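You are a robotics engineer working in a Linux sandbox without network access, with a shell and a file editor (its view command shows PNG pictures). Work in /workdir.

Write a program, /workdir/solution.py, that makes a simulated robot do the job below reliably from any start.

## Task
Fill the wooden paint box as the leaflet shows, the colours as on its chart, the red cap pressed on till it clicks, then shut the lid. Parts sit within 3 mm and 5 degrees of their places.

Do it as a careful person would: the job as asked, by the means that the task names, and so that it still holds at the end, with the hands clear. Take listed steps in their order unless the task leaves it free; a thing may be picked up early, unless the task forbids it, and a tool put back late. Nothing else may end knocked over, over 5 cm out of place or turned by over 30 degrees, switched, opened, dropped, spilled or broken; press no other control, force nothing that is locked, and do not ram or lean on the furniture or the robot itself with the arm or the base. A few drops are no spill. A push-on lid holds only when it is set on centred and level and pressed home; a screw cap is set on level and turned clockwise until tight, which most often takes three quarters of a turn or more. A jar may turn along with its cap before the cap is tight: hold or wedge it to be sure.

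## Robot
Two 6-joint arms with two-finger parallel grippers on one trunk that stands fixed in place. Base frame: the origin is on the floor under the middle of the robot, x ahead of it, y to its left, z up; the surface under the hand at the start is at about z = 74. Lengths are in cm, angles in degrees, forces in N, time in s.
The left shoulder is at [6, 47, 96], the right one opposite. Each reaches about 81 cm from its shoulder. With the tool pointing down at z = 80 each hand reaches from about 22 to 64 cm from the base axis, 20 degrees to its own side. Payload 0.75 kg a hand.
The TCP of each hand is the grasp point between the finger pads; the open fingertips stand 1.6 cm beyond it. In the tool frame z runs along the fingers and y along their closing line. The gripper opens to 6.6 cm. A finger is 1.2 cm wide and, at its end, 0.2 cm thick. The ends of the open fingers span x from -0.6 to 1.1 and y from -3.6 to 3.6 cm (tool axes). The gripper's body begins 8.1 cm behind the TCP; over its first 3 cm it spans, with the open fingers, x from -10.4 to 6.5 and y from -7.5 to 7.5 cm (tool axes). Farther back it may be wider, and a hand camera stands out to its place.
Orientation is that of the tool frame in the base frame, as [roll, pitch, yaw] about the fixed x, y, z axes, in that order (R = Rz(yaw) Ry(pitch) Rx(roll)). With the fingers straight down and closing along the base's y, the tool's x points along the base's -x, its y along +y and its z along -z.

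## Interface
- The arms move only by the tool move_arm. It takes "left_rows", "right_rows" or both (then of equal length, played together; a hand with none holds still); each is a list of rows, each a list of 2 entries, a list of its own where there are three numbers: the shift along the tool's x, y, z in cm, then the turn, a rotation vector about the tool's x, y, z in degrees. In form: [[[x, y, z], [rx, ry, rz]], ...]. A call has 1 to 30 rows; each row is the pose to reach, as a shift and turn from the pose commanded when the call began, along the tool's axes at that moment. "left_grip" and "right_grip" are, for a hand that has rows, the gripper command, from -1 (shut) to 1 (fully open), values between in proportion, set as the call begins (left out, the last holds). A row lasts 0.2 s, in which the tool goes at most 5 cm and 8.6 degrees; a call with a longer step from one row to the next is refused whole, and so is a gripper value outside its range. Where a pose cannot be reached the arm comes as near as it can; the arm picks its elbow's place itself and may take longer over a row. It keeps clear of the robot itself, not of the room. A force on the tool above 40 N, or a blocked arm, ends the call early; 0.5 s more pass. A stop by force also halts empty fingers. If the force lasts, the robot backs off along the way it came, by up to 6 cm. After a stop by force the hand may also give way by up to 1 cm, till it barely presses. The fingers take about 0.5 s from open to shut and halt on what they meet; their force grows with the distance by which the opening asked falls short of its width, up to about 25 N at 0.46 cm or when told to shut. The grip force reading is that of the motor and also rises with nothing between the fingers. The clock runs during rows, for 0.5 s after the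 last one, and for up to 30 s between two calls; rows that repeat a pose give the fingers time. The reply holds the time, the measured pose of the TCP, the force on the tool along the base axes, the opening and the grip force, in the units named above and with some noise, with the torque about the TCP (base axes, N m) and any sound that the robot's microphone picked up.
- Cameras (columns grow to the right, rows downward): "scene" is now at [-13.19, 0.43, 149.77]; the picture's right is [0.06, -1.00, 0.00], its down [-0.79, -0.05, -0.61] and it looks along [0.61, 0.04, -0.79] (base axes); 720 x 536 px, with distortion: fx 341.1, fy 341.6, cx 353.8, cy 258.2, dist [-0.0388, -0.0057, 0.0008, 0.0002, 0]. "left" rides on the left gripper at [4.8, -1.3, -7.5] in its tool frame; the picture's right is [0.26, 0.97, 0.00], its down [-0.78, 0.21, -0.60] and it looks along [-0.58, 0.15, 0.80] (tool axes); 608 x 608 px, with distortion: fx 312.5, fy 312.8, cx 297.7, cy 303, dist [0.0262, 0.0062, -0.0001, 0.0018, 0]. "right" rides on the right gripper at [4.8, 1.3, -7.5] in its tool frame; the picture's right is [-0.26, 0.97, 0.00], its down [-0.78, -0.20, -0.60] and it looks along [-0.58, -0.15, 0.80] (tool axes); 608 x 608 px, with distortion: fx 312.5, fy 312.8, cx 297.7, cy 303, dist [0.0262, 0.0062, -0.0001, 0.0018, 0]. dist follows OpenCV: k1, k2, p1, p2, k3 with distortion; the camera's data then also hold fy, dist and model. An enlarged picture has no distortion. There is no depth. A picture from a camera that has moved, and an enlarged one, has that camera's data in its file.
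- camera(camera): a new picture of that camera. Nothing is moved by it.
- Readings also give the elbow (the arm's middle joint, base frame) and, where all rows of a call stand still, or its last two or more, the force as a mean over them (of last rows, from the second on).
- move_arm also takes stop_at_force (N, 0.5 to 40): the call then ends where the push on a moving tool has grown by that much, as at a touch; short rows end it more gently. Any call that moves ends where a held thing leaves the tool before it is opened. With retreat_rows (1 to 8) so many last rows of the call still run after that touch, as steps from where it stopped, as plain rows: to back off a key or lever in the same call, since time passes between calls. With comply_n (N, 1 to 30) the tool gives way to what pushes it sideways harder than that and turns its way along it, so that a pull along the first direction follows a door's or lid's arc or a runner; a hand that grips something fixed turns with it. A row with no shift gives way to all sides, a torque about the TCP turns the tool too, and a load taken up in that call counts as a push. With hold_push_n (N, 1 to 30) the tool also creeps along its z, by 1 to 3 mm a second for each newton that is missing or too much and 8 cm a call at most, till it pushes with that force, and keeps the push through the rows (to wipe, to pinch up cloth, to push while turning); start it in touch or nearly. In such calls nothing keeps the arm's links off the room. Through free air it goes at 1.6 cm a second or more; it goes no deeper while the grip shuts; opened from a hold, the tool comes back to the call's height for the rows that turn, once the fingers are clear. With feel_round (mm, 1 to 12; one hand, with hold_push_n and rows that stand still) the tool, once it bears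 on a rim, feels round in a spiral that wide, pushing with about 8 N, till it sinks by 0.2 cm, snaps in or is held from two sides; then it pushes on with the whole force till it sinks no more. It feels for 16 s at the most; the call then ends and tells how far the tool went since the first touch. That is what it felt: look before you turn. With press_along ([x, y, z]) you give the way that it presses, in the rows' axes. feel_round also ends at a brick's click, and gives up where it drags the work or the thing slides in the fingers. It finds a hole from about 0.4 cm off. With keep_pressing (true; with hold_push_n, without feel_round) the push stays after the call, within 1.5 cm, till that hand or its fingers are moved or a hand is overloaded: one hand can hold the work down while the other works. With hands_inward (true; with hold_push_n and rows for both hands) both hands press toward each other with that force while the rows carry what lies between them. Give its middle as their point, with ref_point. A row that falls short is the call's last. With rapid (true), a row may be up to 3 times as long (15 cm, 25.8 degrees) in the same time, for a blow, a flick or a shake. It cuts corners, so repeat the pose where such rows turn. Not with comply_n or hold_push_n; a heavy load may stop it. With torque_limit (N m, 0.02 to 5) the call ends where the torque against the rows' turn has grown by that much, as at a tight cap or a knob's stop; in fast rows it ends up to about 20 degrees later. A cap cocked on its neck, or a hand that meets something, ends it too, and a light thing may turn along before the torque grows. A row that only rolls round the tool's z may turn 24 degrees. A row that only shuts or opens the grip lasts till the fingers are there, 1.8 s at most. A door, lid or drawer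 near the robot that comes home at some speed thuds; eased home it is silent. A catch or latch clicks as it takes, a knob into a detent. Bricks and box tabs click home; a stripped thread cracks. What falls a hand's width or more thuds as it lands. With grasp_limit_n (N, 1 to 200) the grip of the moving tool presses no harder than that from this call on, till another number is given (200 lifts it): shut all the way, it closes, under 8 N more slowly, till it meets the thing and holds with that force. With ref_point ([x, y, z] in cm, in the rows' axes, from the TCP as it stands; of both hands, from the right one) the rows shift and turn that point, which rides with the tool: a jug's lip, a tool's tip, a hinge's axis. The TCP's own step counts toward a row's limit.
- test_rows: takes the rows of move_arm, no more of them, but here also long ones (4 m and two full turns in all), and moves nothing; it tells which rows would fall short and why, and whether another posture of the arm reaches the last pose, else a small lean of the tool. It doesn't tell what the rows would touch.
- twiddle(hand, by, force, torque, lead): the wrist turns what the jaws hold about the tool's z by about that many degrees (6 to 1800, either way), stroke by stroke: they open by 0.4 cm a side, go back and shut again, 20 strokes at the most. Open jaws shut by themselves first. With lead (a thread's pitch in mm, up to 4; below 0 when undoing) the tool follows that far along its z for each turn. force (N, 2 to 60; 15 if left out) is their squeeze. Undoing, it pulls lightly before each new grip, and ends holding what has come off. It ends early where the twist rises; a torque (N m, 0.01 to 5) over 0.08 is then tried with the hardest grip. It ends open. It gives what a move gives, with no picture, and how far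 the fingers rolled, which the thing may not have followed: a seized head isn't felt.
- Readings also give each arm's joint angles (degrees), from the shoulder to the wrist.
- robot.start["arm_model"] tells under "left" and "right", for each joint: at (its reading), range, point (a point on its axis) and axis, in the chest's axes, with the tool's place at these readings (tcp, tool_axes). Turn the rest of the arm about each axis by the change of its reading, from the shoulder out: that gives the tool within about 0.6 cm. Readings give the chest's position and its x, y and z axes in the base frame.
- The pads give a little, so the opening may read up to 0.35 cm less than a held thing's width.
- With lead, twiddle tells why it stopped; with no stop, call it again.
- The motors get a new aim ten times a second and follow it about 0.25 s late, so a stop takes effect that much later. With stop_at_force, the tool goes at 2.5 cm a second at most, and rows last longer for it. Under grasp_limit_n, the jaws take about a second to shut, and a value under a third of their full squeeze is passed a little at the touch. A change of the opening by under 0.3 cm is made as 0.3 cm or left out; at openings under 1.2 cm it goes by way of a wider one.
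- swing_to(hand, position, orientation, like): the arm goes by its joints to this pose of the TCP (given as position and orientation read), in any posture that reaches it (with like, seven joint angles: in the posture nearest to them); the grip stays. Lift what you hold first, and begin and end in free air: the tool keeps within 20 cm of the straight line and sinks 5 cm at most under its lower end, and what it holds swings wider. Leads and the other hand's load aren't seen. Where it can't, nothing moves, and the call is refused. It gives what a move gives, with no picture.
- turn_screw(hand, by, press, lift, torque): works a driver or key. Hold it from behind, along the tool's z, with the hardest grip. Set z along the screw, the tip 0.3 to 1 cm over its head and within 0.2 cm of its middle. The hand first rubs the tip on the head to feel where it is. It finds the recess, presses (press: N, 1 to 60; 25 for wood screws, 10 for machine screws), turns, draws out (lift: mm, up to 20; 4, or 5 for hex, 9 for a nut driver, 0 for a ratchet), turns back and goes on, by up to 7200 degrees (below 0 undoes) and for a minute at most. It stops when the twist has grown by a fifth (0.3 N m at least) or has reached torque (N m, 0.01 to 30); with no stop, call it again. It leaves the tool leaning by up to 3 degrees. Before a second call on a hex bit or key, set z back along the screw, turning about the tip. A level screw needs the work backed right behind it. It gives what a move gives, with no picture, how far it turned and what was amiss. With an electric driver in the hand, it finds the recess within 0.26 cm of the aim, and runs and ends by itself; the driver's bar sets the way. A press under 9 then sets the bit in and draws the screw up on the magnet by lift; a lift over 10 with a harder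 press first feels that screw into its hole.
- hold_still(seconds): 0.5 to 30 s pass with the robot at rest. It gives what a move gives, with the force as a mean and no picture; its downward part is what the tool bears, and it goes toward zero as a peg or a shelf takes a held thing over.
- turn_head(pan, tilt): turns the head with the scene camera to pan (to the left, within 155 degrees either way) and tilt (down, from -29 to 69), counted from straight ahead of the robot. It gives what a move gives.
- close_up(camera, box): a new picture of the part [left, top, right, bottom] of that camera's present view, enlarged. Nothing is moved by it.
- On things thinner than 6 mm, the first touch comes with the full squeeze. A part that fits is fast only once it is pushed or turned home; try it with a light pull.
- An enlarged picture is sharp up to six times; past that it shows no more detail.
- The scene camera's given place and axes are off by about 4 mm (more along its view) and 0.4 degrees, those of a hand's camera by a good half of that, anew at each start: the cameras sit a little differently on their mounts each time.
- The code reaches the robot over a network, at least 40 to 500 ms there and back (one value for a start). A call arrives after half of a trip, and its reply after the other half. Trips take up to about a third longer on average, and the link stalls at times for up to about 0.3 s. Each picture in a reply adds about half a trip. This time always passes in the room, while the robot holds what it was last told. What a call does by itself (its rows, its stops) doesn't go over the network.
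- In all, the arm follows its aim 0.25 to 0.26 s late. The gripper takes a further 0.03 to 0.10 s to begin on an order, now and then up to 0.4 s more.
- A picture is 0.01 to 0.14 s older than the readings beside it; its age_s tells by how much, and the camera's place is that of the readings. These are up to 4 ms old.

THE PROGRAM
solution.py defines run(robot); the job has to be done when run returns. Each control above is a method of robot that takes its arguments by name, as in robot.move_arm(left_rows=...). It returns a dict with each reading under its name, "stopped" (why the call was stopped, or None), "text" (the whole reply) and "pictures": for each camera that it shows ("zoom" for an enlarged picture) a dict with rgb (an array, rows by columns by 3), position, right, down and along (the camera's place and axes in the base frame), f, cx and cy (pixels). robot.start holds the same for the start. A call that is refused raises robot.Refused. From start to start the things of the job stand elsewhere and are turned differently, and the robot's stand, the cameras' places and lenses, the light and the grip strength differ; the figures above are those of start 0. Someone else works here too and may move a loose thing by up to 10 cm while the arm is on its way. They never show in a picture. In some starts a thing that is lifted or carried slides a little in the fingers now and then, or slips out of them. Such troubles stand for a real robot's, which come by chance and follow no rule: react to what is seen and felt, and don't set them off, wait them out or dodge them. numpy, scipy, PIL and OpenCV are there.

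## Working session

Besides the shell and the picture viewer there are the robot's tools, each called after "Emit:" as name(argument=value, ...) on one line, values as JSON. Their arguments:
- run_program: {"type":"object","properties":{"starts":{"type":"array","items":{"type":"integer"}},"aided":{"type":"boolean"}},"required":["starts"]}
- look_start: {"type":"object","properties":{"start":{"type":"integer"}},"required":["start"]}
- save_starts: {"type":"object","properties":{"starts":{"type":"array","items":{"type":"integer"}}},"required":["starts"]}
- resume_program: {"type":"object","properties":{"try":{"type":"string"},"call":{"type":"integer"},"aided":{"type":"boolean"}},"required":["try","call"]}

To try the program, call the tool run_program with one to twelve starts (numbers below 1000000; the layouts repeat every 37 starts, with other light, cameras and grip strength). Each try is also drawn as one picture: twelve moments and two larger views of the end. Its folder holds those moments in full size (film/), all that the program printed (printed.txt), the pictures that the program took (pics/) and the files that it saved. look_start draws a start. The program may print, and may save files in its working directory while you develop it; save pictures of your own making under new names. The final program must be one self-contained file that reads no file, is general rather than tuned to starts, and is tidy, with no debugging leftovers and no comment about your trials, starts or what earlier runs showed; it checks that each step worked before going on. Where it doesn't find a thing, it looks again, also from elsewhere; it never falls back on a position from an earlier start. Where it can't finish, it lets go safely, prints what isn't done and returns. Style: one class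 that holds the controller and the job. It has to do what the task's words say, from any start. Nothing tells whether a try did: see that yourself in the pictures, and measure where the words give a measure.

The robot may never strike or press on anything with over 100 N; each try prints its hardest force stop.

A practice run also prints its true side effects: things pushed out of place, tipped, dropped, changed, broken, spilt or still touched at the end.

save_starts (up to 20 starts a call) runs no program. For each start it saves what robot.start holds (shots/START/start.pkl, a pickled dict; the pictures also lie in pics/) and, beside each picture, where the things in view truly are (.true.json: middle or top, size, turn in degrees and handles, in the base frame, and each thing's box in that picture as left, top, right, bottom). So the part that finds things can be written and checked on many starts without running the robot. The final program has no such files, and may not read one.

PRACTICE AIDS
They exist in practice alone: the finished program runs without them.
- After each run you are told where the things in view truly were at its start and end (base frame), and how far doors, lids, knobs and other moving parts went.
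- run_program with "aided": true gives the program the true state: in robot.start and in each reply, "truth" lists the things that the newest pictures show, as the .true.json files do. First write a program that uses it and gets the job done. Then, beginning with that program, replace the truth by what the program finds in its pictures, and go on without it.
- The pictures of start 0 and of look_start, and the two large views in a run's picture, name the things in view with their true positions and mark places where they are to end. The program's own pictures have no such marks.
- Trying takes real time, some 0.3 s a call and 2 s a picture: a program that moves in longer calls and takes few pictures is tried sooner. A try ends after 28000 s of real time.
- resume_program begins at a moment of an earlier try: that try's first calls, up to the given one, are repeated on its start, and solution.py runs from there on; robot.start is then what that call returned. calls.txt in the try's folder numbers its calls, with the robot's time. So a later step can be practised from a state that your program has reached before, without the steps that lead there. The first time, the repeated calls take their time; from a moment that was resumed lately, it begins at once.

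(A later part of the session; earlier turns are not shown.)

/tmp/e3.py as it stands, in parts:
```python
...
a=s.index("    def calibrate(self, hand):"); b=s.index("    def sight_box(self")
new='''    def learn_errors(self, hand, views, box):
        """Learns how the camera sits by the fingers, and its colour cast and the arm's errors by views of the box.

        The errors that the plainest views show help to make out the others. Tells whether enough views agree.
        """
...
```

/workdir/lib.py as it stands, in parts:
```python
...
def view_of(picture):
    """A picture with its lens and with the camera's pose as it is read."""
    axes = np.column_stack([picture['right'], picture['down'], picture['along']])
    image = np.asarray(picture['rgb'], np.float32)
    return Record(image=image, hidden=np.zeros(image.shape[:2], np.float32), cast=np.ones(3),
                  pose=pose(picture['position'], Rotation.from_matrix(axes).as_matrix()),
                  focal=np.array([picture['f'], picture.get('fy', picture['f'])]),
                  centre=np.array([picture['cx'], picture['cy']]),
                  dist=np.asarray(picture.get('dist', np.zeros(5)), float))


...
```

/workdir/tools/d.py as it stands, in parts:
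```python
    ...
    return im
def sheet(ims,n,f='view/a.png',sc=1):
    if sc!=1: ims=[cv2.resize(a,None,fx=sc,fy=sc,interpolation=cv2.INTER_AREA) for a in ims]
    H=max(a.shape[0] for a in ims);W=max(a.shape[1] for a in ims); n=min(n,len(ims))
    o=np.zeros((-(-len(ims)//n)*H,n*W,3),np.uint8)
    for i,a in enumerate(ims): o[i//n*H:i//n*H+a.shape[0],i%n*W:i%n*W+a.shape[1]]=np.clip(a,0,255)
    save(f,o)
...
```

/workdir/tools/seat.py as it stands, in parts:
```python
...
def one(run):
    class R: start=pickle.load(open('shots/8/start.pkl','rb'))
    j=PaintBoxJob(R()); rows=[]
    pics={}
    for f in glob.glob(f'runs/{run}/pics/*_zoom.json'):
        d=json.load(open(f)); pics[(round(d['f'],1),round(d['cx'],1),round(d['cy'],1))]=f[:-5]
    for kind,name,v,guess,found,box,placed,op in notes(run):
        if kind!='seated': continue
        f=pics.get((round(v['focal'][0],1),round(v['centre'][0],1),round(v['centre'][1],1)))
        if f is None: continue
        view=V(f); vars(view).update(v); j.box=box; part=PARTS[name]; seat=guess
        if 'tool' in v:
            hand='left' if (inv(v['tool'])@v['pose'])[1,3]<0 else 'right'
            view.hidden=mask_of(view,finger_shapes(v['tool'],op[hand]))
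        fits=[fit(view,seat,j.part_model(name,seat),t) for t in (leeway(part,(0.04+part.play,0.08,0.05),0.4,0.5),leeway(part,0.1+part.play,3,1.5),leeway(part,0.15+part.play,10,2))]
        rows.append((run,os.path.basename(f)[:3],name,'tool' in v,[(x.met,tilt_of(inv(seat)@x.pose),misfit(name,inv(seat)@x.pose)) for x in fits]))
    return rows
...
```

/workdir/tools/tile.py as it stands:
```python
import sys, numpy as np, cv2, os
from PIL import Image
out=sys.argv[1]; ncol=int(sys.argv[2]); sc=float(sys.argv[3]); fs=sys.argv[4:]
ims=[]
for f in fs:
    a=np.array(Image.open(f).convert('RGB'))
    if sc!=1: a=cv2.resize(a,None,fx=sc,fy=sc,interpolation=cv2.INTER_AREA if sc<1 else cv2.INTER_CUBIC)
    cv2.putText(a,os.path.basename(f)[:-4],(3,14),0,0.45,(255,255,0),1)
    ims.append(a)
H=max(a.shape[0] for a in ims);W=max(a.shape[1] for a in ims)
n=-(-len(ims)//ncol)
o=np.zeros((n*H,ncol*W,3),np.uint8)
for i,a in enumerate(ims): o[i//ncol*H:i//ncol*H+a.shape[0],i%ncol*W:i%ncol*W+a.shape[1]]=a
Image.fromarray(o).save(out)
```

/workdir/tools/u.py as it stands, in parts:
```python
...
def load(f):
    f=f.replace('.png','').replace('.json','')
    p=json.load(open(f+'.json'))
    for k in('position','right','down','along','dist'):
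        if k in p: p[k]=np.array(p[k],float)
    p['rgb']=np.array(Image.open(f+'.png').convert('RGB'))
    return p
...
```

```bash
cd /workdir; grep -E "ERR|STOP|SOUND|TEXT|calib" runs/042_*/log.txt | cut -c1-200; grep -B14 -A12 "ERR" runs/042_start1022/log.txt | cut -c1-210; grep -B8 -A8 "ERR" runs/042_start1004/log.txt | cut -c1-210
```

```text
runs/042_start1001/log.txt:  60.1 #30 calib left 4 7 [0.99 1.   0.97 1.   0.95 1.   0.96] [ 1.11  0.35 -0.32 -4.84 -1.81 -2.49 -0.09  0.4  -0.22  0.31 -0.19 -0.14  0.02  0.    0.01 -0.11 -0.14  0.01]
runs/042_start1001/log.txt: 112.0 #54 calib right 4 7 [1.   0.91 0.97 0.88 0.95 1.   0.92] [-0.22  0.24  0.04  1.11  0.49 -7.61  1.3   0.68  0.28 -0.03 -0.27  0.11  0.14  0.02  0.01  0.06 -0.23 -0.02]
runs/042_start1001/log.txt: 825.6 #555 SOUND heard: snap
runs/042_start1002/log.txt:  72.0 #31 calib left 4 7 [1.   0.96 1.   0.99 0.96 0.96 1.  ] [ 0.46 -0.1  -0.2  -1.97  1.27  1.86 -0.01  0.04 -0.24  0.12  0.09 -0.04  0.02 -0.02 -0.07 -0.06  0.02 -0.01]
runs/042_start1002/log.txt: 129.1 #55 calib right 4 7 [0.99 1.   1.   1.   0.99 1.   1.  ] [ 0.17 -0.32 -0.29 -0.26  0.53 -0.85 -0.08  0.19 -0.32  0.19  0.41 -0.05  0.12  0.   -0.04 -0.08  0.03 -0.  ]
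runs/042_start1002/log.txt:1069.8 #610 SOUND heard: snap
runs/042_start1004/log.txt:  62.6 #30 calib left 4 7 [0.92 0.94 0.96 0.98 0.97 0.96 0.92] [ 0.91 -0.22  0.13 -2.59  0.14  0.11  0.2  -0.32 -0.12  0.04  0.39 -0.05  0.03  0.    0.    0.01  0.04 -0.  ]
runs/042_start1004/log.txt: 110.8 #53 calib right 4 7 [1.   0.99 1.   0.99 1.   0.99 0.97] [-0.63 -0.38 -0.16  2.05 -2.16  2.32 -0.97 -0.52 -0.3   0.25  0.49 -0.15  0.02  0.01 -0.04 -0.01  0.06  0.01]
runs/042_start1004/log.txt: 999.6 #649 SOUND heard: snap
runs/042_start1004/log.txt:1063.2 #700 ERR brush the fingers did not get round the brush
runs/042_start1006/log.txt:  58.0 #29 calib left 4 7 [0.94 0.99 0.93 0.99 0.92 0.94 1.  ] [-0.07 -0.34 -0.29  1.22  1.22  1.84  0.01 -0.09 -0.23 -0.26  0.78  0.02  0.1   0.04 -0.02 -0.01  0.16 -0.01]
runs/042_start1006/log.txt: 111.4 #53 calib right 4 7 [0.99 0.99 0.96 0.94 1.   0.93 0.96] [-1.84  0.24  0.04  4.95 -1.12 -0.37 -0.8  -0.47  0.48  0.21 -0.16 -0.2  -0.    0.01 -0.03  0.15  0.04 -0.  ]
runs/042_start1006/log.txt: 890.2 #616 SOUND heard: snap
runs/042_start1007/log.txt:  62.2 #29 calib left 3 7 [0.99 0.96 0.99 0.91 0.99 0.92 0.93] [ 1.    0.   -0.04 -5.2   3.53  5.51  0.07 -0.3  -0.56  0.55  0.23 -0.02  0.09  0.09 -0.04 -0.17  0.04 -0.02]
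runs/042_start1007/log.txt: 117.8 #52 calib right 4 7 [0.98 0.97 0.93 0.96 0.96 0.9  0.9 ] [ 0.27  0.14 -0.21  0.89 -0.35 -0.2  -0.2  -0.18  0.06  0.02 -0.03  0.01  0.02 -0.06 -0.08  0.11  0.17 -0.  ]
runs/042_start1007/log.txt:1006.4 #599 SOUND heard: snap
runs/042_start1009/log.txt:  63.0 #29 calib left 4 7 [0.87 0.89 0.99 0.88 0.99 0.88 0.99] [-0.7   0.39 -0.58 -0.01  2.05 -2.24  0.48 -0.44  0.   -0.08  0.24  0.02  0.07 -0.03 -0.12 -0.02 -0.18  0.01]
runs/042_start1009/log.txt: 117.5 #53 calib right 4 7 [0.95 0.99 0.93 0.95 0.94 0.93 0.95] [-0.75  0.09 -0.38  3.38  1.2   0.79  1.08 -0.53  0.05  0.15  0.15  0.31  0.06  0.01 -0.03 -0.06  0.01  0.  ]
runs/042_start1009/log.txt:1031.2 #660 SOUND heard: snap
runs/042_start1010/log.txt:  57.7 #29 calib left 4 7 [0.96 0.97 0.96 0.97 0.97 0.98 0.99] [ 0.42  0.51 -0.58 -1.03 -2.9   3.05 -1.34  0.21 -0.01  0.2   0.04  0.19  0.05 -0.06 -0.04 -0.13  0.13 -0.01]
runs/042_start1010/log.txt: 115.6 #54 calib right 4 7 [0.97 0.99 0.96 0.95 0.97 0.97 0.92] [-0.52  0.13  0.01  2.06  1.44 -0.93  0.45 -0.12  0.33  0.34 -0.11  0.11  0.11  0.05 -0.04  0.13 -0.02 -0.  ]
runs/042_start1010/log.txt:1057.3 #742 SOUND heard: snap
runs/042_start1022/log.txt:  72.4 #30 calib left 3 7 [0.99 0.97 1.   1.   0.99 0.98 1.  ] [ 1.84  0.04 -0.38 -4.02 -3.78 -7.98 -0.47 -0.72 -0.5   0.39 -0.05  0.15  0.02 -0.04 -0.03  0.06  0.07  0.02]
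runs/042_start1022/log.txt: 137.9 #54 calib right 3 7 [0.99 1.   1.   1.   1.   0.99 0.99] [-0.86 -0.04 -0.07  0.54  2.11 -0.98  0.63 -0.7  -0.07  0.01 -0.01  0.24  0.09  0.04 -0.02 -0.02  0.03 -0.  ]
runs/042_start1022/log.txt: 878.6 #474 ERR black the black has moved
runs/042_start1022/log.txt:1078.5 #569 ERR pot no hold was found for the pot
runs/042_start1022/log.txt:1333.0 #713 SOUND heard: snap
 838.2 #452 sunk grey (-1, 1) corner [ 0.03  0.07 -0.4 ] rot [-4.9 -8.5 -1.3] F [-11.2, 1.5, 12.2] w 3.67 q [ 49.  53.  60.  23.  64. 134.] trim [-0.07  0.07 -0.21  0.14  0.11 -0.03]
 842.6 #456 load grey [-0.01 -0.   -0.01] [-0.1  0.2  0.1] met 0.77 n 240 disc 0.03 tilt 11
 842.6 #456 box box [0.05 0.01 0.02] [ 0.  0. -0.] met 0.94 n 656  
 845.0 #457 over grey (-1, 1) corner [ 0.38 -0.3   0.38] rot [-6.1 -9.5 -0.1] F [1.4, -2.6, 3.1] w 3.67 q [ 49.  52.  60.  24.  64. 134.] trim [-0.02 -0.05  0.18  0.01 -0.15 -0.02]
 846.9 #458 settled grey (-1, 1) corner [ 0.29 -0.3  -0.37] rot [-6.1 -9.4 -0. ] F [-1.3, 1.8, 2.0] w 3.67 q [ 49.  53.  60.  24.  64. 134.] trim [-0.02 -0.05  0.18  0.01 -0.15 -0.02]
 848.3 #459 pushed grey (-1, 1) corner [-0.06  0.   -0.62] rot [-5.5 -9.2 -0.6] F [0.8, -6.9, 2.2] w 3.67 q [ 49.  53.  61.  24.  63. 133.] trim [-0.02 -0.05  0.18  0.01 -0.15 -0.02]
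 850.0 #460 sunk grey (-1, 1) corner [-0.01  0.03 -0.83] rot [-4.8 -8.7 -1. ] F [-4.9, -3.6, 7.0] w 3.67 q [ 49.  53.  61.  23.  63. 134.] trim [-0.02 -0.05  0.18  0.01 -0.15 -0.02]
 852.7 #461 seat grey (-1, 1) corner [-0.18  0.06 -0.77] rot [ 0.8  0.6 -0.4] F [-9.2, 12.2, 7.7] w 3.67 q [ 53.  55.  56.  10.  67. 144.] trim [-0.02 -0.05  0.18  0.01 -0.15 -0.02]
 860.3 #467 box box [ 0.09  0.01 -0.04] [-0.  -0.1  0. ] met 0.95 n 1163  
 860.3 #467 seated grey [-0.02  0.01 -0.  ] [-0.   0.1 -0.5] met 0.85 n 268 disc 0.03 
 860.3 #467 snug grey snug 0.85 loose 0.85 discord 0.03 [-0.02  0.01 -0.  ] [-0.   0.1 -0.5]
 860.3 #467 PLAN black left az 180 lean 30 cost 3.9 stage None
 873.9 #471 sight black [ 0.73 -0.2  -0.47] [ -0.1 -30.2  -0.1] met 0.67 n 259 disc 0.09 
 878.6 #474 sight black [ 0.12 -0.08 -0.41] [-1.6 -0.1  4.9] met 0.42 n 162 disc 0.24 
 878.6 #474 ERR black the black has moved
 890.8 #479 merit black 0.56 [25.96 33.81 75.28] tilt 0 | 0.18 [29.94 28.73 75.24] tilt 30 | -0.10 [30.02 19.24 75.35] tilt 0 |
 890.8 #487 merit black 0.52 [25.94 33.8  75.27] tilt 0 | 0.24 [30.41 12.6  75.26] tilt 30 | 0.10 [41.63 12.38 75.42] tilt 6 |
 907.6 #490 PLAN black left az 0 lean -15 cost 2.3 stage None
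 915.9 #493 sight black [-0.04 -0.01 -0.54] [-0.6 -0.4 -0.2] met 0.80 n 307 disc 0.06 
 919.7 #496 sight black [-0.03 -0.04 -0.02] [-0.6 -0.1  0. ] met 0.77 n 293 disc 0.09 
 923.3 #498 grip black [ 0.03  0.02 -0.06] [ 0.   0.1 -0.4]
 932.7 #503 load black [-0.05  0.01 -0.07] [ 1.1  0.6 -0.4] met 0.78 n 245 disc 0.04 tilt 11
 932.7 #503 box box [-0.02  0.06 -0.07] [-0.  -0.1  0. ] met 0.95 n 716  
 937.0 #506 over black (-1, -1) corner [0.41 0.36 0.27] rot [ 6.4 -9.9 -0.3] F [6.3, -9.8, -1.2] w 3.7 q [ 52.  48.  71.  25.  44. 132.] trim [-0.09 -0.05  0.08  0.    0.03  0.06]
 941.8 #510 settled black (-1, -1) corner [ 0.19  0.2  -0.46] rot [ 5.9 -9.3 -0.1] F [-0.9, 2.0, -3.3] w 3.7 q [ 52.  49.  71.  25.  44. 132.] trim [-0.14 -0.15 -0.17  0.29 -0.2  -0.18]
 943.2 #511 pushed black (-1, -1) corner [-0.12 -0.09 -0.54] rot [ 5.9 -9.4 -0.1] F [7.1, -7.0, -6.7] w 3.7 q [ 52.  48.  73.  25.  43. 132.] trim [-0.14 -0.15 -0.17  0.29 -0.2  -0.18]
 944.9 #512 sunk black (-1, -1) corner [-0.12 -0.07 -0.64] rot [ 6.6 -9.3 -0.6] F [-2.1, 0.6, 5.5] w 3.7 q [ 52.  48.  73.  25.  43. 132.] trim [-0.14 -0.15 -0.17  0.29 -0.2  -0.18]
--
1021.7 #539 got box [38.07 -3.53 75.7 ] [  -0.    -0.  -103.9] [39.5  -4.67 75.7 ] [  -0.   -0. -110.]
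1031.1 #542 box box [-0.08  0.05 -0.07] [-0.  -0.1  0. ] met 0.99 n 560  
1035.2 #545 stroke right [11.23 -5.2   1.1 ] [11.2  -5.2  -0.52] 4.6 5
1038.3 #547 slide right 2 lag 0.9 [-0.97 -0.4   0.23 -0.47  0.02  1.17] [-0.03 -0.04 -0.    0.09 -0.14 -0.03] 4.62 [3.7, 10.9, -9.2] [-0.32  0.7   0.25] [-0.4  0.  -1.7]
1039.5 #548 slide right 4 lag 1.1 [-0.57 -0.2  -0.05  1.06  0.01  0.57] [-0.52 -0.24  0.12 -0.15 -0.13  0.56] 4.67 [4.6, 6.3, -5.6] [0.09 0.25 0.16] [ 0.3  0.4 -2. ]
1040.8 #549 slide right 5 lag 0.7 [-0.25  0.03 -0.16 -0.54  0.11  1.2 ] [-0.8  -0.34  0.09  0.39 -0.13  0.84] 4.7 [-3.5, 0.4, -7.3] [-0.01  0.28  0.03] [-0.3 -0.1 -1. ]
1050.1 #554 got box [38.4  -3.73 75.7 ] [  -0.   -0. -105.] [39.5  -4.67 75.7 ] [  -0.   -0. -110.]
1059.9 #557 box box [-0.09  0.05 -0.06] [ 0.  -0.1  0.1] met 0.99 n 530  
1064.1 #560 stroke right [11.23 -5.2   1.1 ] [11.2  -5.2  -0.52] 4.6 3
1067.1 #562 slide right 2 lag 1.5 [-0.73 -0.51  0.52 -0.22 -0.23  1.94] [-0.08 -0.02 -0.19  0.17  0.04 -0.13] 4.62 [3.9, 6.6, -8.6] [-0.24  0.52  0.23] [-0.3  0.2 -2.5]
1068.1 #563 slide right 3 lag 1.1 [-0.81 -0.34  0.33  0.11 -0.06  0.69] [-0.45 -0.27  0.07  0.07 -0.07  0.84] 4.65 [4.0, 10.3, -8.2] [-0.23  0.53  0.17] [-0.1  0.1 -1.6]
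1069.2 #564 slide right 3 lag 0.9 [-0.65  0.01 -0.09 -0.03  0.19  0.29] [-0.85 -0.44  0.24  0.12 -0.11  1.18] 4.65 [4.3, 11.8, -9.1] [-0.12  0.46  0.04] [-0.1 -0.1 -0.9]
1078.5 #569 got box [38.46 -3.82 75.7 ] [  -0.    -0.  -105.9] [39.5  -4.67 75.7 ] [  -0.   -0. -110.]
1078.5 #569 PLAN pot left az 0 lean -45 cost inf stage None
1078.5 #569 ERR pot no hold was found for the pot
1078.5 #571 merit pot 0.33 [28.85 12.94 75.5 ] tilt 0 | 0.23 [41.97 12.72 75.46] tilt 0 | 0.22 [50.62 12.54 75.41] tilt 0 |
1078.5 #579 PLAN pot right az 60 lean 7 cost 0.7 stage None
1107.4 #582 sight pot [ 0.02  0.08 -0.04] [-0.6 -0.7 -0. ] met 0.76 n 347 disc 0.05 tilt 24
1111.6 #585 sight pot [-0.    0.01  0.  ] [-0.2  0.   0. ] met 0.74 n 325 disc 0.07 tilt 24
1117.7 #589 grip pot [ 0.03  0.08 -0.04] [-0.1  0.1 -0.2]
1133.5 #595 load pot [-0.01  0.08  0.06] [1.1 1.2 0. ] met 0.72 n 242 disc 0.06 tilt 9
1133.5 #595 box box [-0.06 -0.01 -0.03] [ 0.4 -0.2  0.2] met 0.98 n 655  
1136.7 #597 over pot (1, -1) corner [-0.27  0.24  0.39] rot [ 4.9  5.  -0.1] F [-5.7, -6.3, 0.2] w 3.05 q [ 51.  35.  94.   7.  44. -88.] trim [ 0.06 -0.03  0.05  0.04 -0.13 -0.12]
1141.7 #601 settled pot (1, -1) corner [-0.15  0.26 -0.23] rot [5.2 5.  0. ] F [0.3, -1.4, 2.1] w 3.05 q [ 51.  35.  94.   6.  43. -88.] trim [ 0.07  0.09  0.16  0.2   0.03 -0.22]
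1143.2 #602 pushed pot (1, -1) corner [ 0.01  0.02 -0.4 ] rot [5.2 5.  0. ] F [9.1, 10.3, -4.2] w 3.05 q [ 51.  35.  95.   6.  42. -88.] trim [ 0.07  0.09  0.16  0.2   0.03 -0.22]
1144.9 #603 sunk pot (1, -1) corner [ 0.08  0.07 -0.75] rot [5.2 5.1 0.4] F [-0.2, -2.0, 6.5] w 3.05 q [ 51.  36.  95.   7.  42. -89.] trim [ 0.07  0.09  0.16  0.2   0.03 -0.22]
1147.3 #604 seat pot (1, -1) corner [ 0.09  0.04 -0.74] rot [ 0.3 -0.2  0.4] F [-7.0, -7.7, 8.2] w 3.02 q [ 50.  40.  87.   8.  52. -89.] trim [ 0.07  0.09  0.16  0.2   0.03 -0.22]
1036.2 #677 sunk vial (1, 1) corner [ 0.24 -0.   -0.76] rot [0.3 6.1 0.4] F [-2.9, 0.9, 5.9] w 1.63 q [ 46.  34. 100.  11.  38. 128.] trim [-0.18  0.14  0.27 -0.01 -0.06 -0.11]
1038.4 #678 seat vial (1, 1) corner [ 0.31  0.01 -0.53] rot [ 0.1 -0.1  0.3] F [-7.2, -7.9, 12.1] w 1.65 q [ 47.  36.  95.   4.  45. 137.] trim [-0.18  0.14  0.27 -0.01 -0.06 -0.11]
1048.7 #689 box box [-0.1  -0.09  0.01] [-0.3  0.2  0.4] met 0.89 n 275  
1048.7 #689 seated vial [-0.08  0.11  0.04] [-0.   0.2  0. ] met 0.76 n 277 disc 0.06 
1048.7 #689 snug vial snug 0.76 loose 0.76 discord 0.07 [-0.08  0.11  0.04] [-0.   0.2  0. ]
1048.7 #689 PLAN brush right az 180 lean -0 cost 7.7 stage None
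1055.0 #692 sight brush [-0.01 -0.77  0.21] [ 0.  -6.8  2.4] met 0.58 n 124 disc 0.11 tilt 19
1058.3 #695 sight brush [ 0.14  0.05 -0.11] [-0.  -0.5 -0.9] met 0.52 n 108 disc 0.08 tilt 20
1063.2 #700 ERR brush the fingers did not get round the brush
1069.6 #704 merit brush 0.74 [ 64.59 -29.9   75.09] tilt 0 | 0.43 [ 64.51 -28.18  75.13] tilt 0 | 0.20 [ 64.62 -25.53  75.08] tilt 0 |
1069.6 #704 PLAN brush right az 180 lean -0 cost 7.9 stage None
1080.6 #707 sight brush [-0.35 -0.69  0.89] [-0.   0.9 -0.2] met 0.69 n 145 disc 0.11 tilt 18
1083.2 #710 sight brush [-0.01 -0.03  0.02] [-0.   0.4 -0.1] met 0.71 n 148 disc 0.12 tilt 18
1086.7 #713 grip brush [ 0.01  0.08 -0.08] [-0.3  0.1 -0.1]
1097.8 #718 load brush [0.01 0.02 0.08] [ 0.   0.4 -0.3] met 0.66 n 86 disc 0.10 
1097.8 #718 box box [0.04 0.02 0.05] [-0.   0.1 -0. ] met 0.96 n 336  
1100.0 #720 over brush (1, 1) corner [-0.31  0.09  0.25] rot [0.3 2.7 0.1] F [-7.7, -12.5, 1.7] w 1.02 q [ 57.  62.  40.  -2.  78. 149.] trim [-0.03  0.12 -0.21  0.09  0.07  0.14]
```

```bash
cd /workdir; cat > tools/ends.py <<'EOF'
"""ends.py run: last review picture and last picture of each try"""
from d import *
ims=[]
for r in sorted(glob.glob(f'runs/{sys.argv[1]}_*')):
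    zs=sorted(glob.glob(r+'/pics/*_zoom.json'),key=lambda f:int(os.path.basename(f).split('_')[0]))
    zs=[z for z in zs if json.load(open(z))['position'][2]>130]
    # the last scene zoom is of the shut lid; the review is the last one before the lid is first touched
    for z in (zs[-4],zs[-1]):
        im=np.array(Image.open(z[:-4]+'png').convert('RGB')); im=cv2.resize(im,(400,298),interpolation=cv2.INTER_AREA)
        cv2.putText(im,r.split('start')[1],(4,16),0,.6,(255,255,0),2); ims.append(im)
sheet(ims,4,'view/a.png')
EOF
python3 tools/ends.py 042
```

```text
(no output)
```

View /workdir/view/a.png

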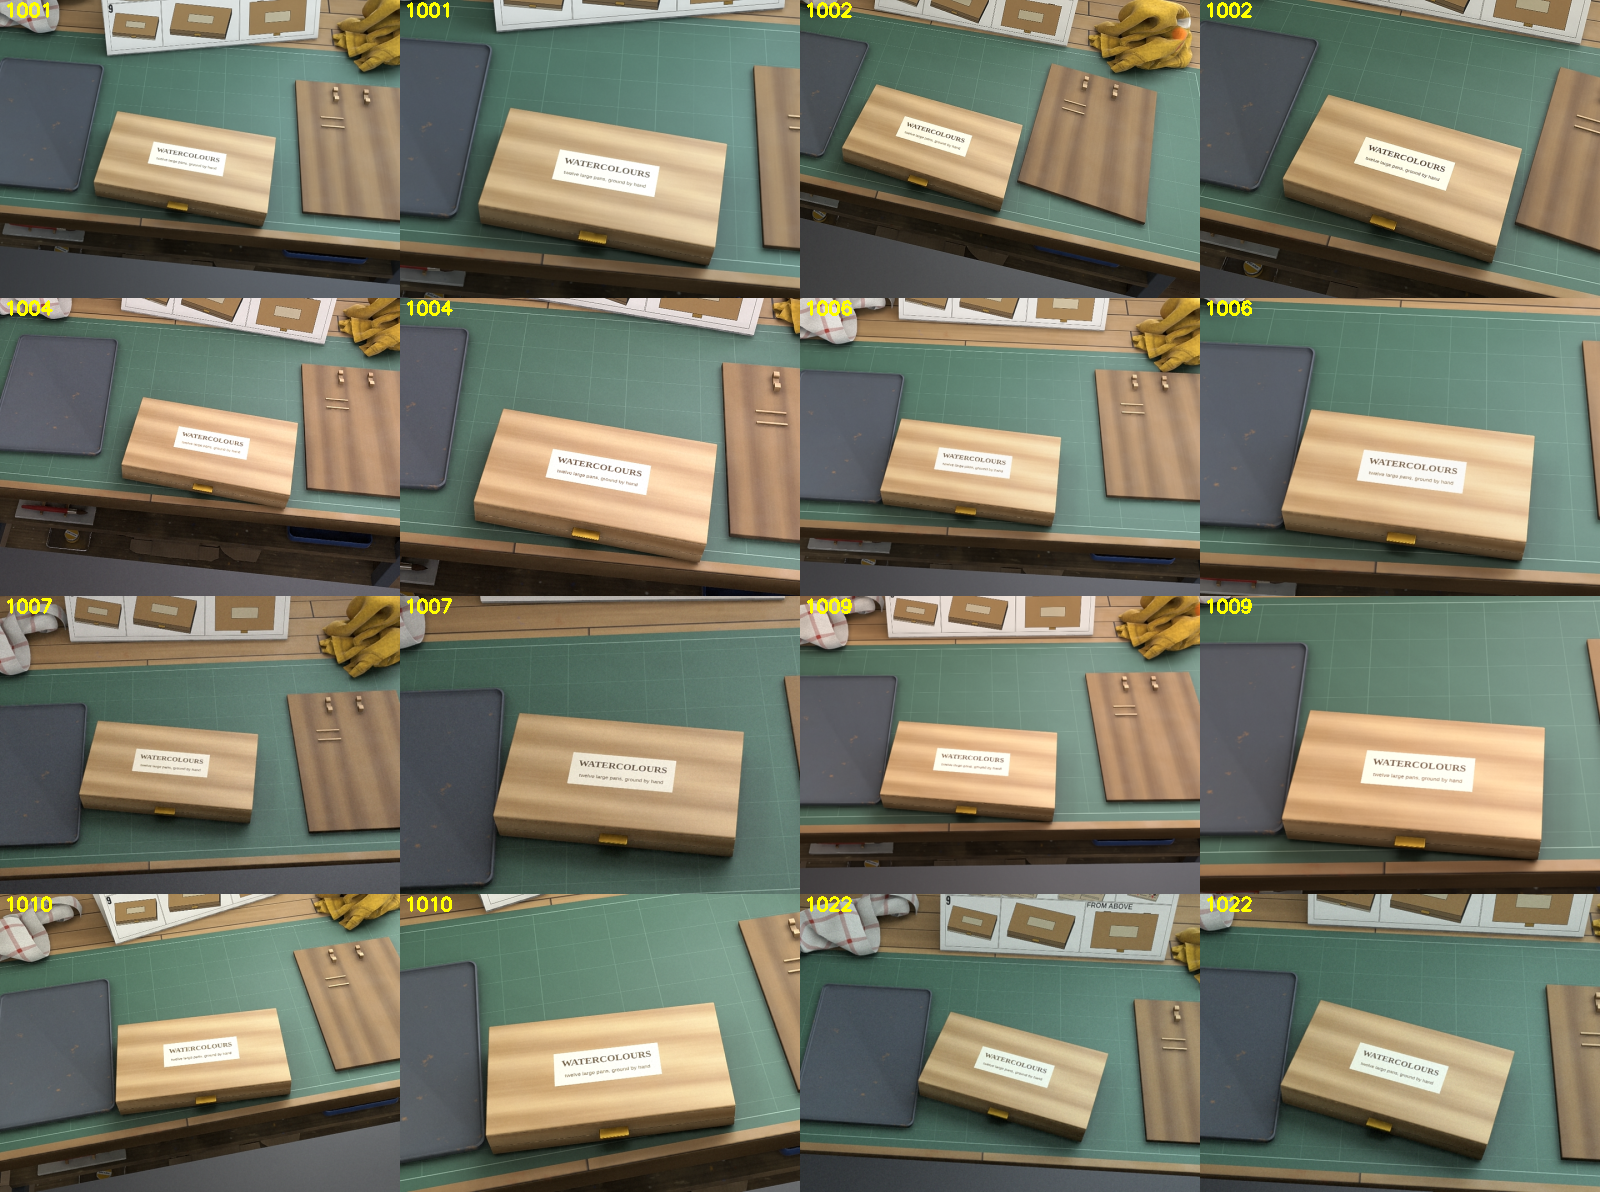

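```bash
cd /workdir; sed -i 's/for z in (zs\[-4\],zs\[-1\]):/for z in (zs[-6],zs[-1]):/' tools/ends.py; python3 tools/ends.py 042; grep -E "merit pot|survey|goal|PLAN pot|got" runs/042_start1022/log.txt | cut -c1-200; grep -E "lid angle" runs/042_*/log.txt | cut -c1-120
```

```text
 137.9 #62 merit pot 0.38 [31.7  12.52 75.43] tilt 0 | 0.37 [46.07 12.54 75.42] tilt 0 | 0.35 [39.22 12.46 75.48] tilt 0 |
 137.9 #62 merit pot 0.41 [54.28 12.45 75.71] tilt 30 | 0.40 [54.32 12.57 75.37] tilt 15 | 0.40 [32.67 17.34 76.17] tilt 104 |
 137.9 #62 survey missing ['pot']
 137.9 #62 goal box [39.5 -9.4] -95 12 17.7
 137.9 #62 goal box [39.5 -6.6] -95 12 13.9
 137.9 #62 goal box [39.5 -3.5] -95 11.7 9.3
 137.9 #62 goal box [39.5 -7.6] -110 12 21.0
 137.9 #62 goal box [39.5 -4.7] -110 12 17.7
 137.9 #62 goal box [39.5 -6.9] -125 12 26.4
 137.9 #62 goal box [39.5 -4.8] -125 11.8 20.4
 210.9 #82 got box [38.95 -3.35 75.7 ] [ -0.   -0.  -94.6] [39.5  -3.52 75.7 ] [ -0.  -0. -95.]
 210.9 #90 merit pot 0.41 [53.95 12.48 75.49] tilt 0 | 0.36 [32.89 12.48 75.45] tilt 0 | 0.33 [39.41 12.45 75.49] tilt 0 |
 210.9 #90 merit pot 0.49 [38.17 11.14 76.08] tilt 99 | 0.42 [54.21 12.52 75.41] tilt 15 | 0.41 [ 49.46 -59.84  75.7 ] tilt 30 |
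 210.9 #90 survey missing []
 955.5 #519 goal box [39.5 -9.4] -95 12 252.4
 955.5 #519 goal box [39.5 -6.6] -95 12 254.6
 955.5 #519 goal box [39.5 -3.5] -95 11.7 281.3
 955.5 #519 goal box [39.5 -7.6] -110 12 425.2
 955.5 #519 goal box [39.5 -4.7] -110 12 233.7
 955.5 #519 goal box [39.5 -6.9] -125 12 349.5
 955.5 #519 goal box [39.5 -4.8] -125 11.8 335.8
1021.7 #539 got box [38.07 -3.53 75.7 ] [  -0.    -0.  -103.9] [39.5  -4.67 75.7 ] [  -0.   -0. -110.]
1050.1 #554 got box [38.4  -3.73 75.7 ] [  -0.   -0. -105.] [39.5  -4.67 75.7 ] [  -0.   -0. -110.]
1078.5 #569 got box [38.46 -3.82 75.7 ] [  -0.    -0.  -105.9] [39.5  -4.67 75.7 ] [  -0.   -0. -110.]
1078.5 #569 PLAN pot left az 0 lean -45 cost inf stage None
1078.5 #571 merit pot 0.33 [28.85 12.94 75.5 ] tilt 0 | 0.23 [41.97 12.72 75.46] tilt 0 | 0.22 [50.62 12.54 75.41] tilt 0 |
1078.5 #579 PLAN pot right az 60 lean 7 cost 0.7 stage None
runs/042_start1001/log.txt:1081.8 #688 lid angle -0.16186375799867464 [39.17  0.64 76.51] [ -0.  -0. -96.]
runs/042_start1002/log.txt:1345.6 #759 lid angle 0.24267473840665277 [38.81  9.31 76.43] [ -0.   -0.  -96.3]
runs/042_start1004/log.txt:1210.0 #781 lid angle -0.2358495529332128 [43.3  -3.2  75.57] [  0.    0.  -96.2]
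runs/042_start1006/log.txt:1069.5 #730 lid angle 0.2952291426818708 [38.62  2.42 76.17] [  0.    0.  -95.6]
runs/042_start1007/log.txt:1237.2 #722 lid angle 0.03690252578595413 [39.99  2.3  75.25] [ -0.   -0.  -98.7]
runs/042_start1009/log.txt:1212.5 #769 lid angle -0.017345158385545744 [38.77  2.48 76.16] [  0.    0.  -95.9]
runs/042_start1010/log.txt:1253.4 #859 lid angle 0.29589715115925197 [38.89 -2.7  75.35] [  0.    0.  -93.6]
runs/042_start1022/log.txt:1599.9 #841 lid angle -0.050399056635384076 [38.39 -3.95 75.88] [   0.     0.  -105.8]
```

View /workdir/view/a.png

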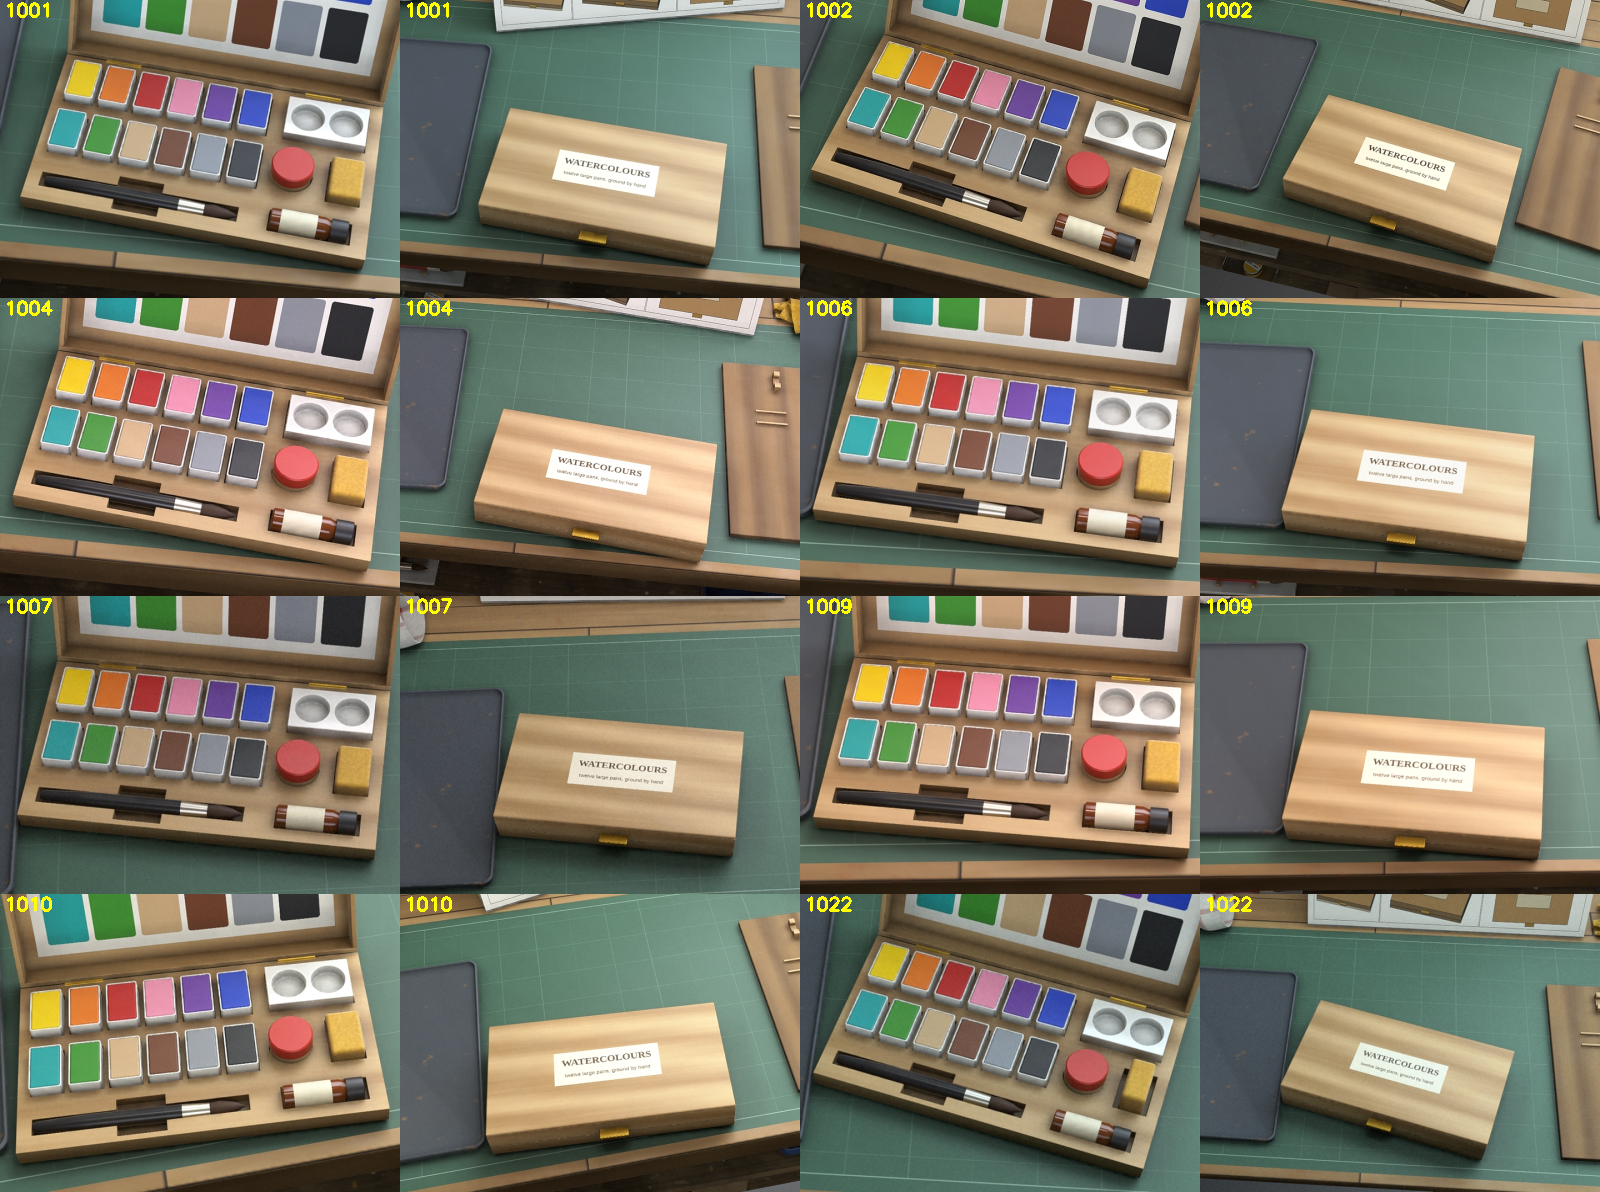

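```bash
cd /workdir; grep -E " pad" runs/042_start1022/log.txt | cut -c1-200; ls runs/042_start1022/n*pad* runs/042_start1022/n*pot*; python3 tools/tile.py view/a.png 4 0.6 $(ls runs/042_start1022/n*pad*.jpg | head -8); grep -E " pad" runs/040_start208/log.txt | cut -c1-200 | head -30
```

```text
 137.9 #62 merit pad 0.42 [47.26  0.82 75.51] tilt 0 | 0.41 [ 26.09 -31.67  75.47] tilt 0 | 0.34 [44.14  3.56 75.4 ] tilt 0 |
 137.9 #62 merit pad 0.68 [ 25.89 -32.08  75.32] tilt 22 | 0.60 [ 25.81 -31.86  75.46] tilt 30 | 0.59 [ 25.49 -31.65  75.77] tilt 33 |
 210.9 #90 merit pad 0.43 [39.03  8.29 75.54] tilt 10 | 0.37 [42.96  7.91 75.4 ] tilt 0 | 0.35 [ 26.1  -31.68  75.46] tilt 0 |
1155.2 #610 PLAN pad right az 0 lean -30 cost 3.9 stage None
1164.2 #613 sight pad [ 0.04 -0.29  0.23] [ 1.  -4.9 -1.1] met 0.58 n 110 disc 0.12 tilt 17
1167.9 #616 sight pad [ 0.03  0.01 -0.02] [-0.  -0.5 -0.1] met 0.52 n 98 disc 0.17 tilt 17
1172.6 #619 grip pad [-0.1  -0.03 -0.08] [-0.2 -0.2  0.1]
1182.3 #624 load pad [-0.18 -0.06 -0.1 ] [ 1.1 -0.3 -0.7] met 0.63 n 69 disc 0.12 tilt 13
1186.5 #627 over pad (1, 1) corner [-0.33 -0.37  0.33] rot [-8.2 12.   0.1] F [-3.8, -4.1, -0.3] w 3.25 q [ 51.  44.  76.  -0.  77. -26.] trim [ 0.05  0.09 -0.02  0.19  0.12 -0.06]
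1191.3 #631 settled pad (1, 1) corner [-0.37 -0.3  -0.32] rot [-8.3 12.1  0. ] F [3.2, 3.5, 6.5] w 3.25 q [ 51.  45.  76.   0.  76. -26.] trim [-0.05  0.26  0.21  0.14 -0.31  0.07]
1192.7 #632 pushed pad (1, 1) corner [ 0.06  0.2  -0.61] rot [-7.8 12.   0.5] F [4.0, 13.2, -0.1] w 3.23 q [ 51.  45.  77.  -1.  75. -27.] trim [-0.05  0.26  0.21  0.14 -0.31  0.07]
1194.5 #633 sunk pad (1, 1) corner [ 0.01  0.14 -0.79] rot [-7.7 12.1  0.7] F [-2.4, 4.5, 8.4] w 3.25 q [ 51.  45.  77.  -1.  75. -27.] trim [-0.05  0.26  0.21  0.14 -0.31  0.07]
1197.0 #634 seat pad (1, 1) corner [ 0.32  0.21 -0.84] rot [-0.   0.2 -0.5] F [-9.0, -13.9, 10.6] w 3.3 q [ 55.  53.  67.  -9.  87. -17.] trim [-0.05  0.26  0.21  0.14 -0.31  0.07]
1205.0 #640 seated pad [-0.03 -0.03 -0.06] [0.  0.  0.1] met 0.75 n 115 disc 0.09 
1205.0 #640 snug pad snug 0.75 loose 0.75 discord 0.09 [-0.03 -0.03 -0.06] [0.  0.  0.1]
1283.9 #688 seated pad [-0.06 -0.04 -0.01] [-0.   0.  -0.2] met 0.67 n 90 disc 0.13 
1283.9 #688 snug pad snug 0.67 loose 0.67 discord 0.13 [-0.06 -0.04 -0.01] [-0.   0.  -0.2]
1457.6 #788 seated pad [0.05 0.53 0.29] [ 6.2 -0.5  0.6] met 0.77 n 74 disc 0.10 
1457.6 #788 snug pad snug 0.60 loose 0.77 discord 0.12 [0.05 0.53 0.29] [ 6.2 -0.5  0.6]
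1476.0 #791 seated pad [-0.09  0.18  0.02] [ 0.  -0.  -0.1] met 0.77 n 75 disc 0.09 
1476.0 #791 snug pad snug 0.77 loose 0.77 discord 0.09 [-0.09  0.18  0.02] [ 0.  -0.  -0.1]
1494.3 #798 seated pad [-0.05 -0.02 -0.  ] [-0.  -0.  -0.3] met 0.66 n 89 disc 0.12 
1494.3 #798 snug pad snug 0.66 loose 0.66 discord 0.12 [-0.05 -0.02 -0.  ] [-0.  -0.  -0.3]
runs/042_start1022/n0582_sight_pot.jpg
runs/042_start1022/n0585_sight_pot.jpg
runs/042_start1022/n0595_load_pot.jpg
runs/042_start1022/n0610_seated_pot.jpg
runs/042_start1022/n0613_sight_pad.jpg
runs/042_start1022/n0616_sight_pad.jpg
runs/042_start1022/n0624_load_pad.jpg
runs/042_start1022/n0640_seated_pad.jpg
runs/042_start1022/n0688_seated_pad.jpg
runs/042_start1022/n0688_seated_pot.jpg
runs/042_start1022/n0788_seated_pad.jpg
runs/042_start1022/n0791_seated_pad.jpg
runs/042_start1022/n0798_seated_pad.jpg
 175.6 #85 merit pad 0.33 [ 25.89 -31.39  75.45] tilt 0 | 0.32 [54.22 42.07 75.54] tilt 8 | 0.12 [39.47 41.54 75.4 ] tilt 0 |
 175.6 #85 merit pad 0.70 [ 25.73 -31.73  75.25] tilt 23 | 0.66 [ 25.61 -31.57  75.48] tilt 30 | 0.62 [ 25.3  -31.37  75.77] tilt 33 |
 253.7 #117 merit pad 0.37 [ 25.9  -31.39  75.46] tilt 0 | 0.35 [54.15 42.1  75.5 ] tilt 2 | 0.30 [44.54  8.25 75.4 ] tilt 0 |
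 937.2 #575 PLAN pad right az 180 lean -30 cost 4.5 stage None
 944.5 #578 sight pad [-0.18  0.41  0.37] [-1.2  4.2 -1.5] met 0.56 n 106 disc 0.14 tilt 19
 947.9 #581 sight pad [-0.12  0.06  0.05] [2.  3.6 0.2] met 0.51 n 96 disc 0.17 tilt 16
 950.7 #583 grip pad [0.09 0.01 0.05] [-0.1  0.   0.1]
 961.9 #588 load pad [-0.06  0.02 -0.03] [-0.1 -0.8  0.7] met 0.46 n 51 disc 0.14 tilt 14
 964.6 #590 over pad (1, 1) corner [-0.32 -0.27  0.31] rot [-8.3 12.   0. ] F [0.7, 1.6, 4.1] w 3.43 q [ 32.  31. 116.  78.  36.  64.] trim [-0.06  0.1   0.18  0.48  0.11 -0.48]
 968.9 #594 settled pad (1, 1) corner [-0.41 -0.28 -0.29] rot [-8.1 12.5  0.1] F [-1.6, -1.4, 6.9] w 3.41 q [ 32.  33. 116.  80.  36.  61.] trim [-0.08  0.24  0.13 -0.38 -0.28  0.24]
 970.3 #595 pushed pad (1, 1) corner [ 0.38  0.24 -0.71] rot [-8.1 11.4 -0.1] F [-6.1, -0.4, 5.8] w 3.38 q [ 31.  33. 116.  78.  36.  62.] trim [-0.08  0.24  0.13 -0.38 -0.28  0.24]
 971.8 #596 sunk pad (1, 1) corner [ 0.42  0.21 -0.94] rot [-7.5 11.3  1.1] F [-4.7, 0.3, 10.1] w 3.36 q [ 31.  33. 116.  78.  36.  61.] trim [-0.08  0.24  0.13 -0.38 -0.28  0.24]
 974.3 #597 seat pad (1, 1) corner [ 0.39  0.33 -0.78] rot [ 0.7 -0.2  0.6] F [-5.5, -7.2, 5.5] w 3.36 q [ 38.  30. 115.  60.  23.  80.] trim [-0.08  0.24  0.13 -0.38 -0.28  0.24]
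 980.9 #603 seated pad [0.05 0.02 0.01] [-0.  0. -0.] met 0.58 n 91 disc 0.09 
 980.9 #603 snug pad snug 0.58 loose 0.58 discord 0.09 [0.05 0.02 0.01] [-0.  0. -0.]
1156.3 #724 seated pad [-0.04  0.02  0.  ] [ 0.  0. -0.] met 0.68 n 65 disc 0.09 
1156.3 #724 snug pad snug 0.68 loose 0.68 discord 0.08 [-0.04  0.02  0.  ] [ 0.  0. -0.]
```

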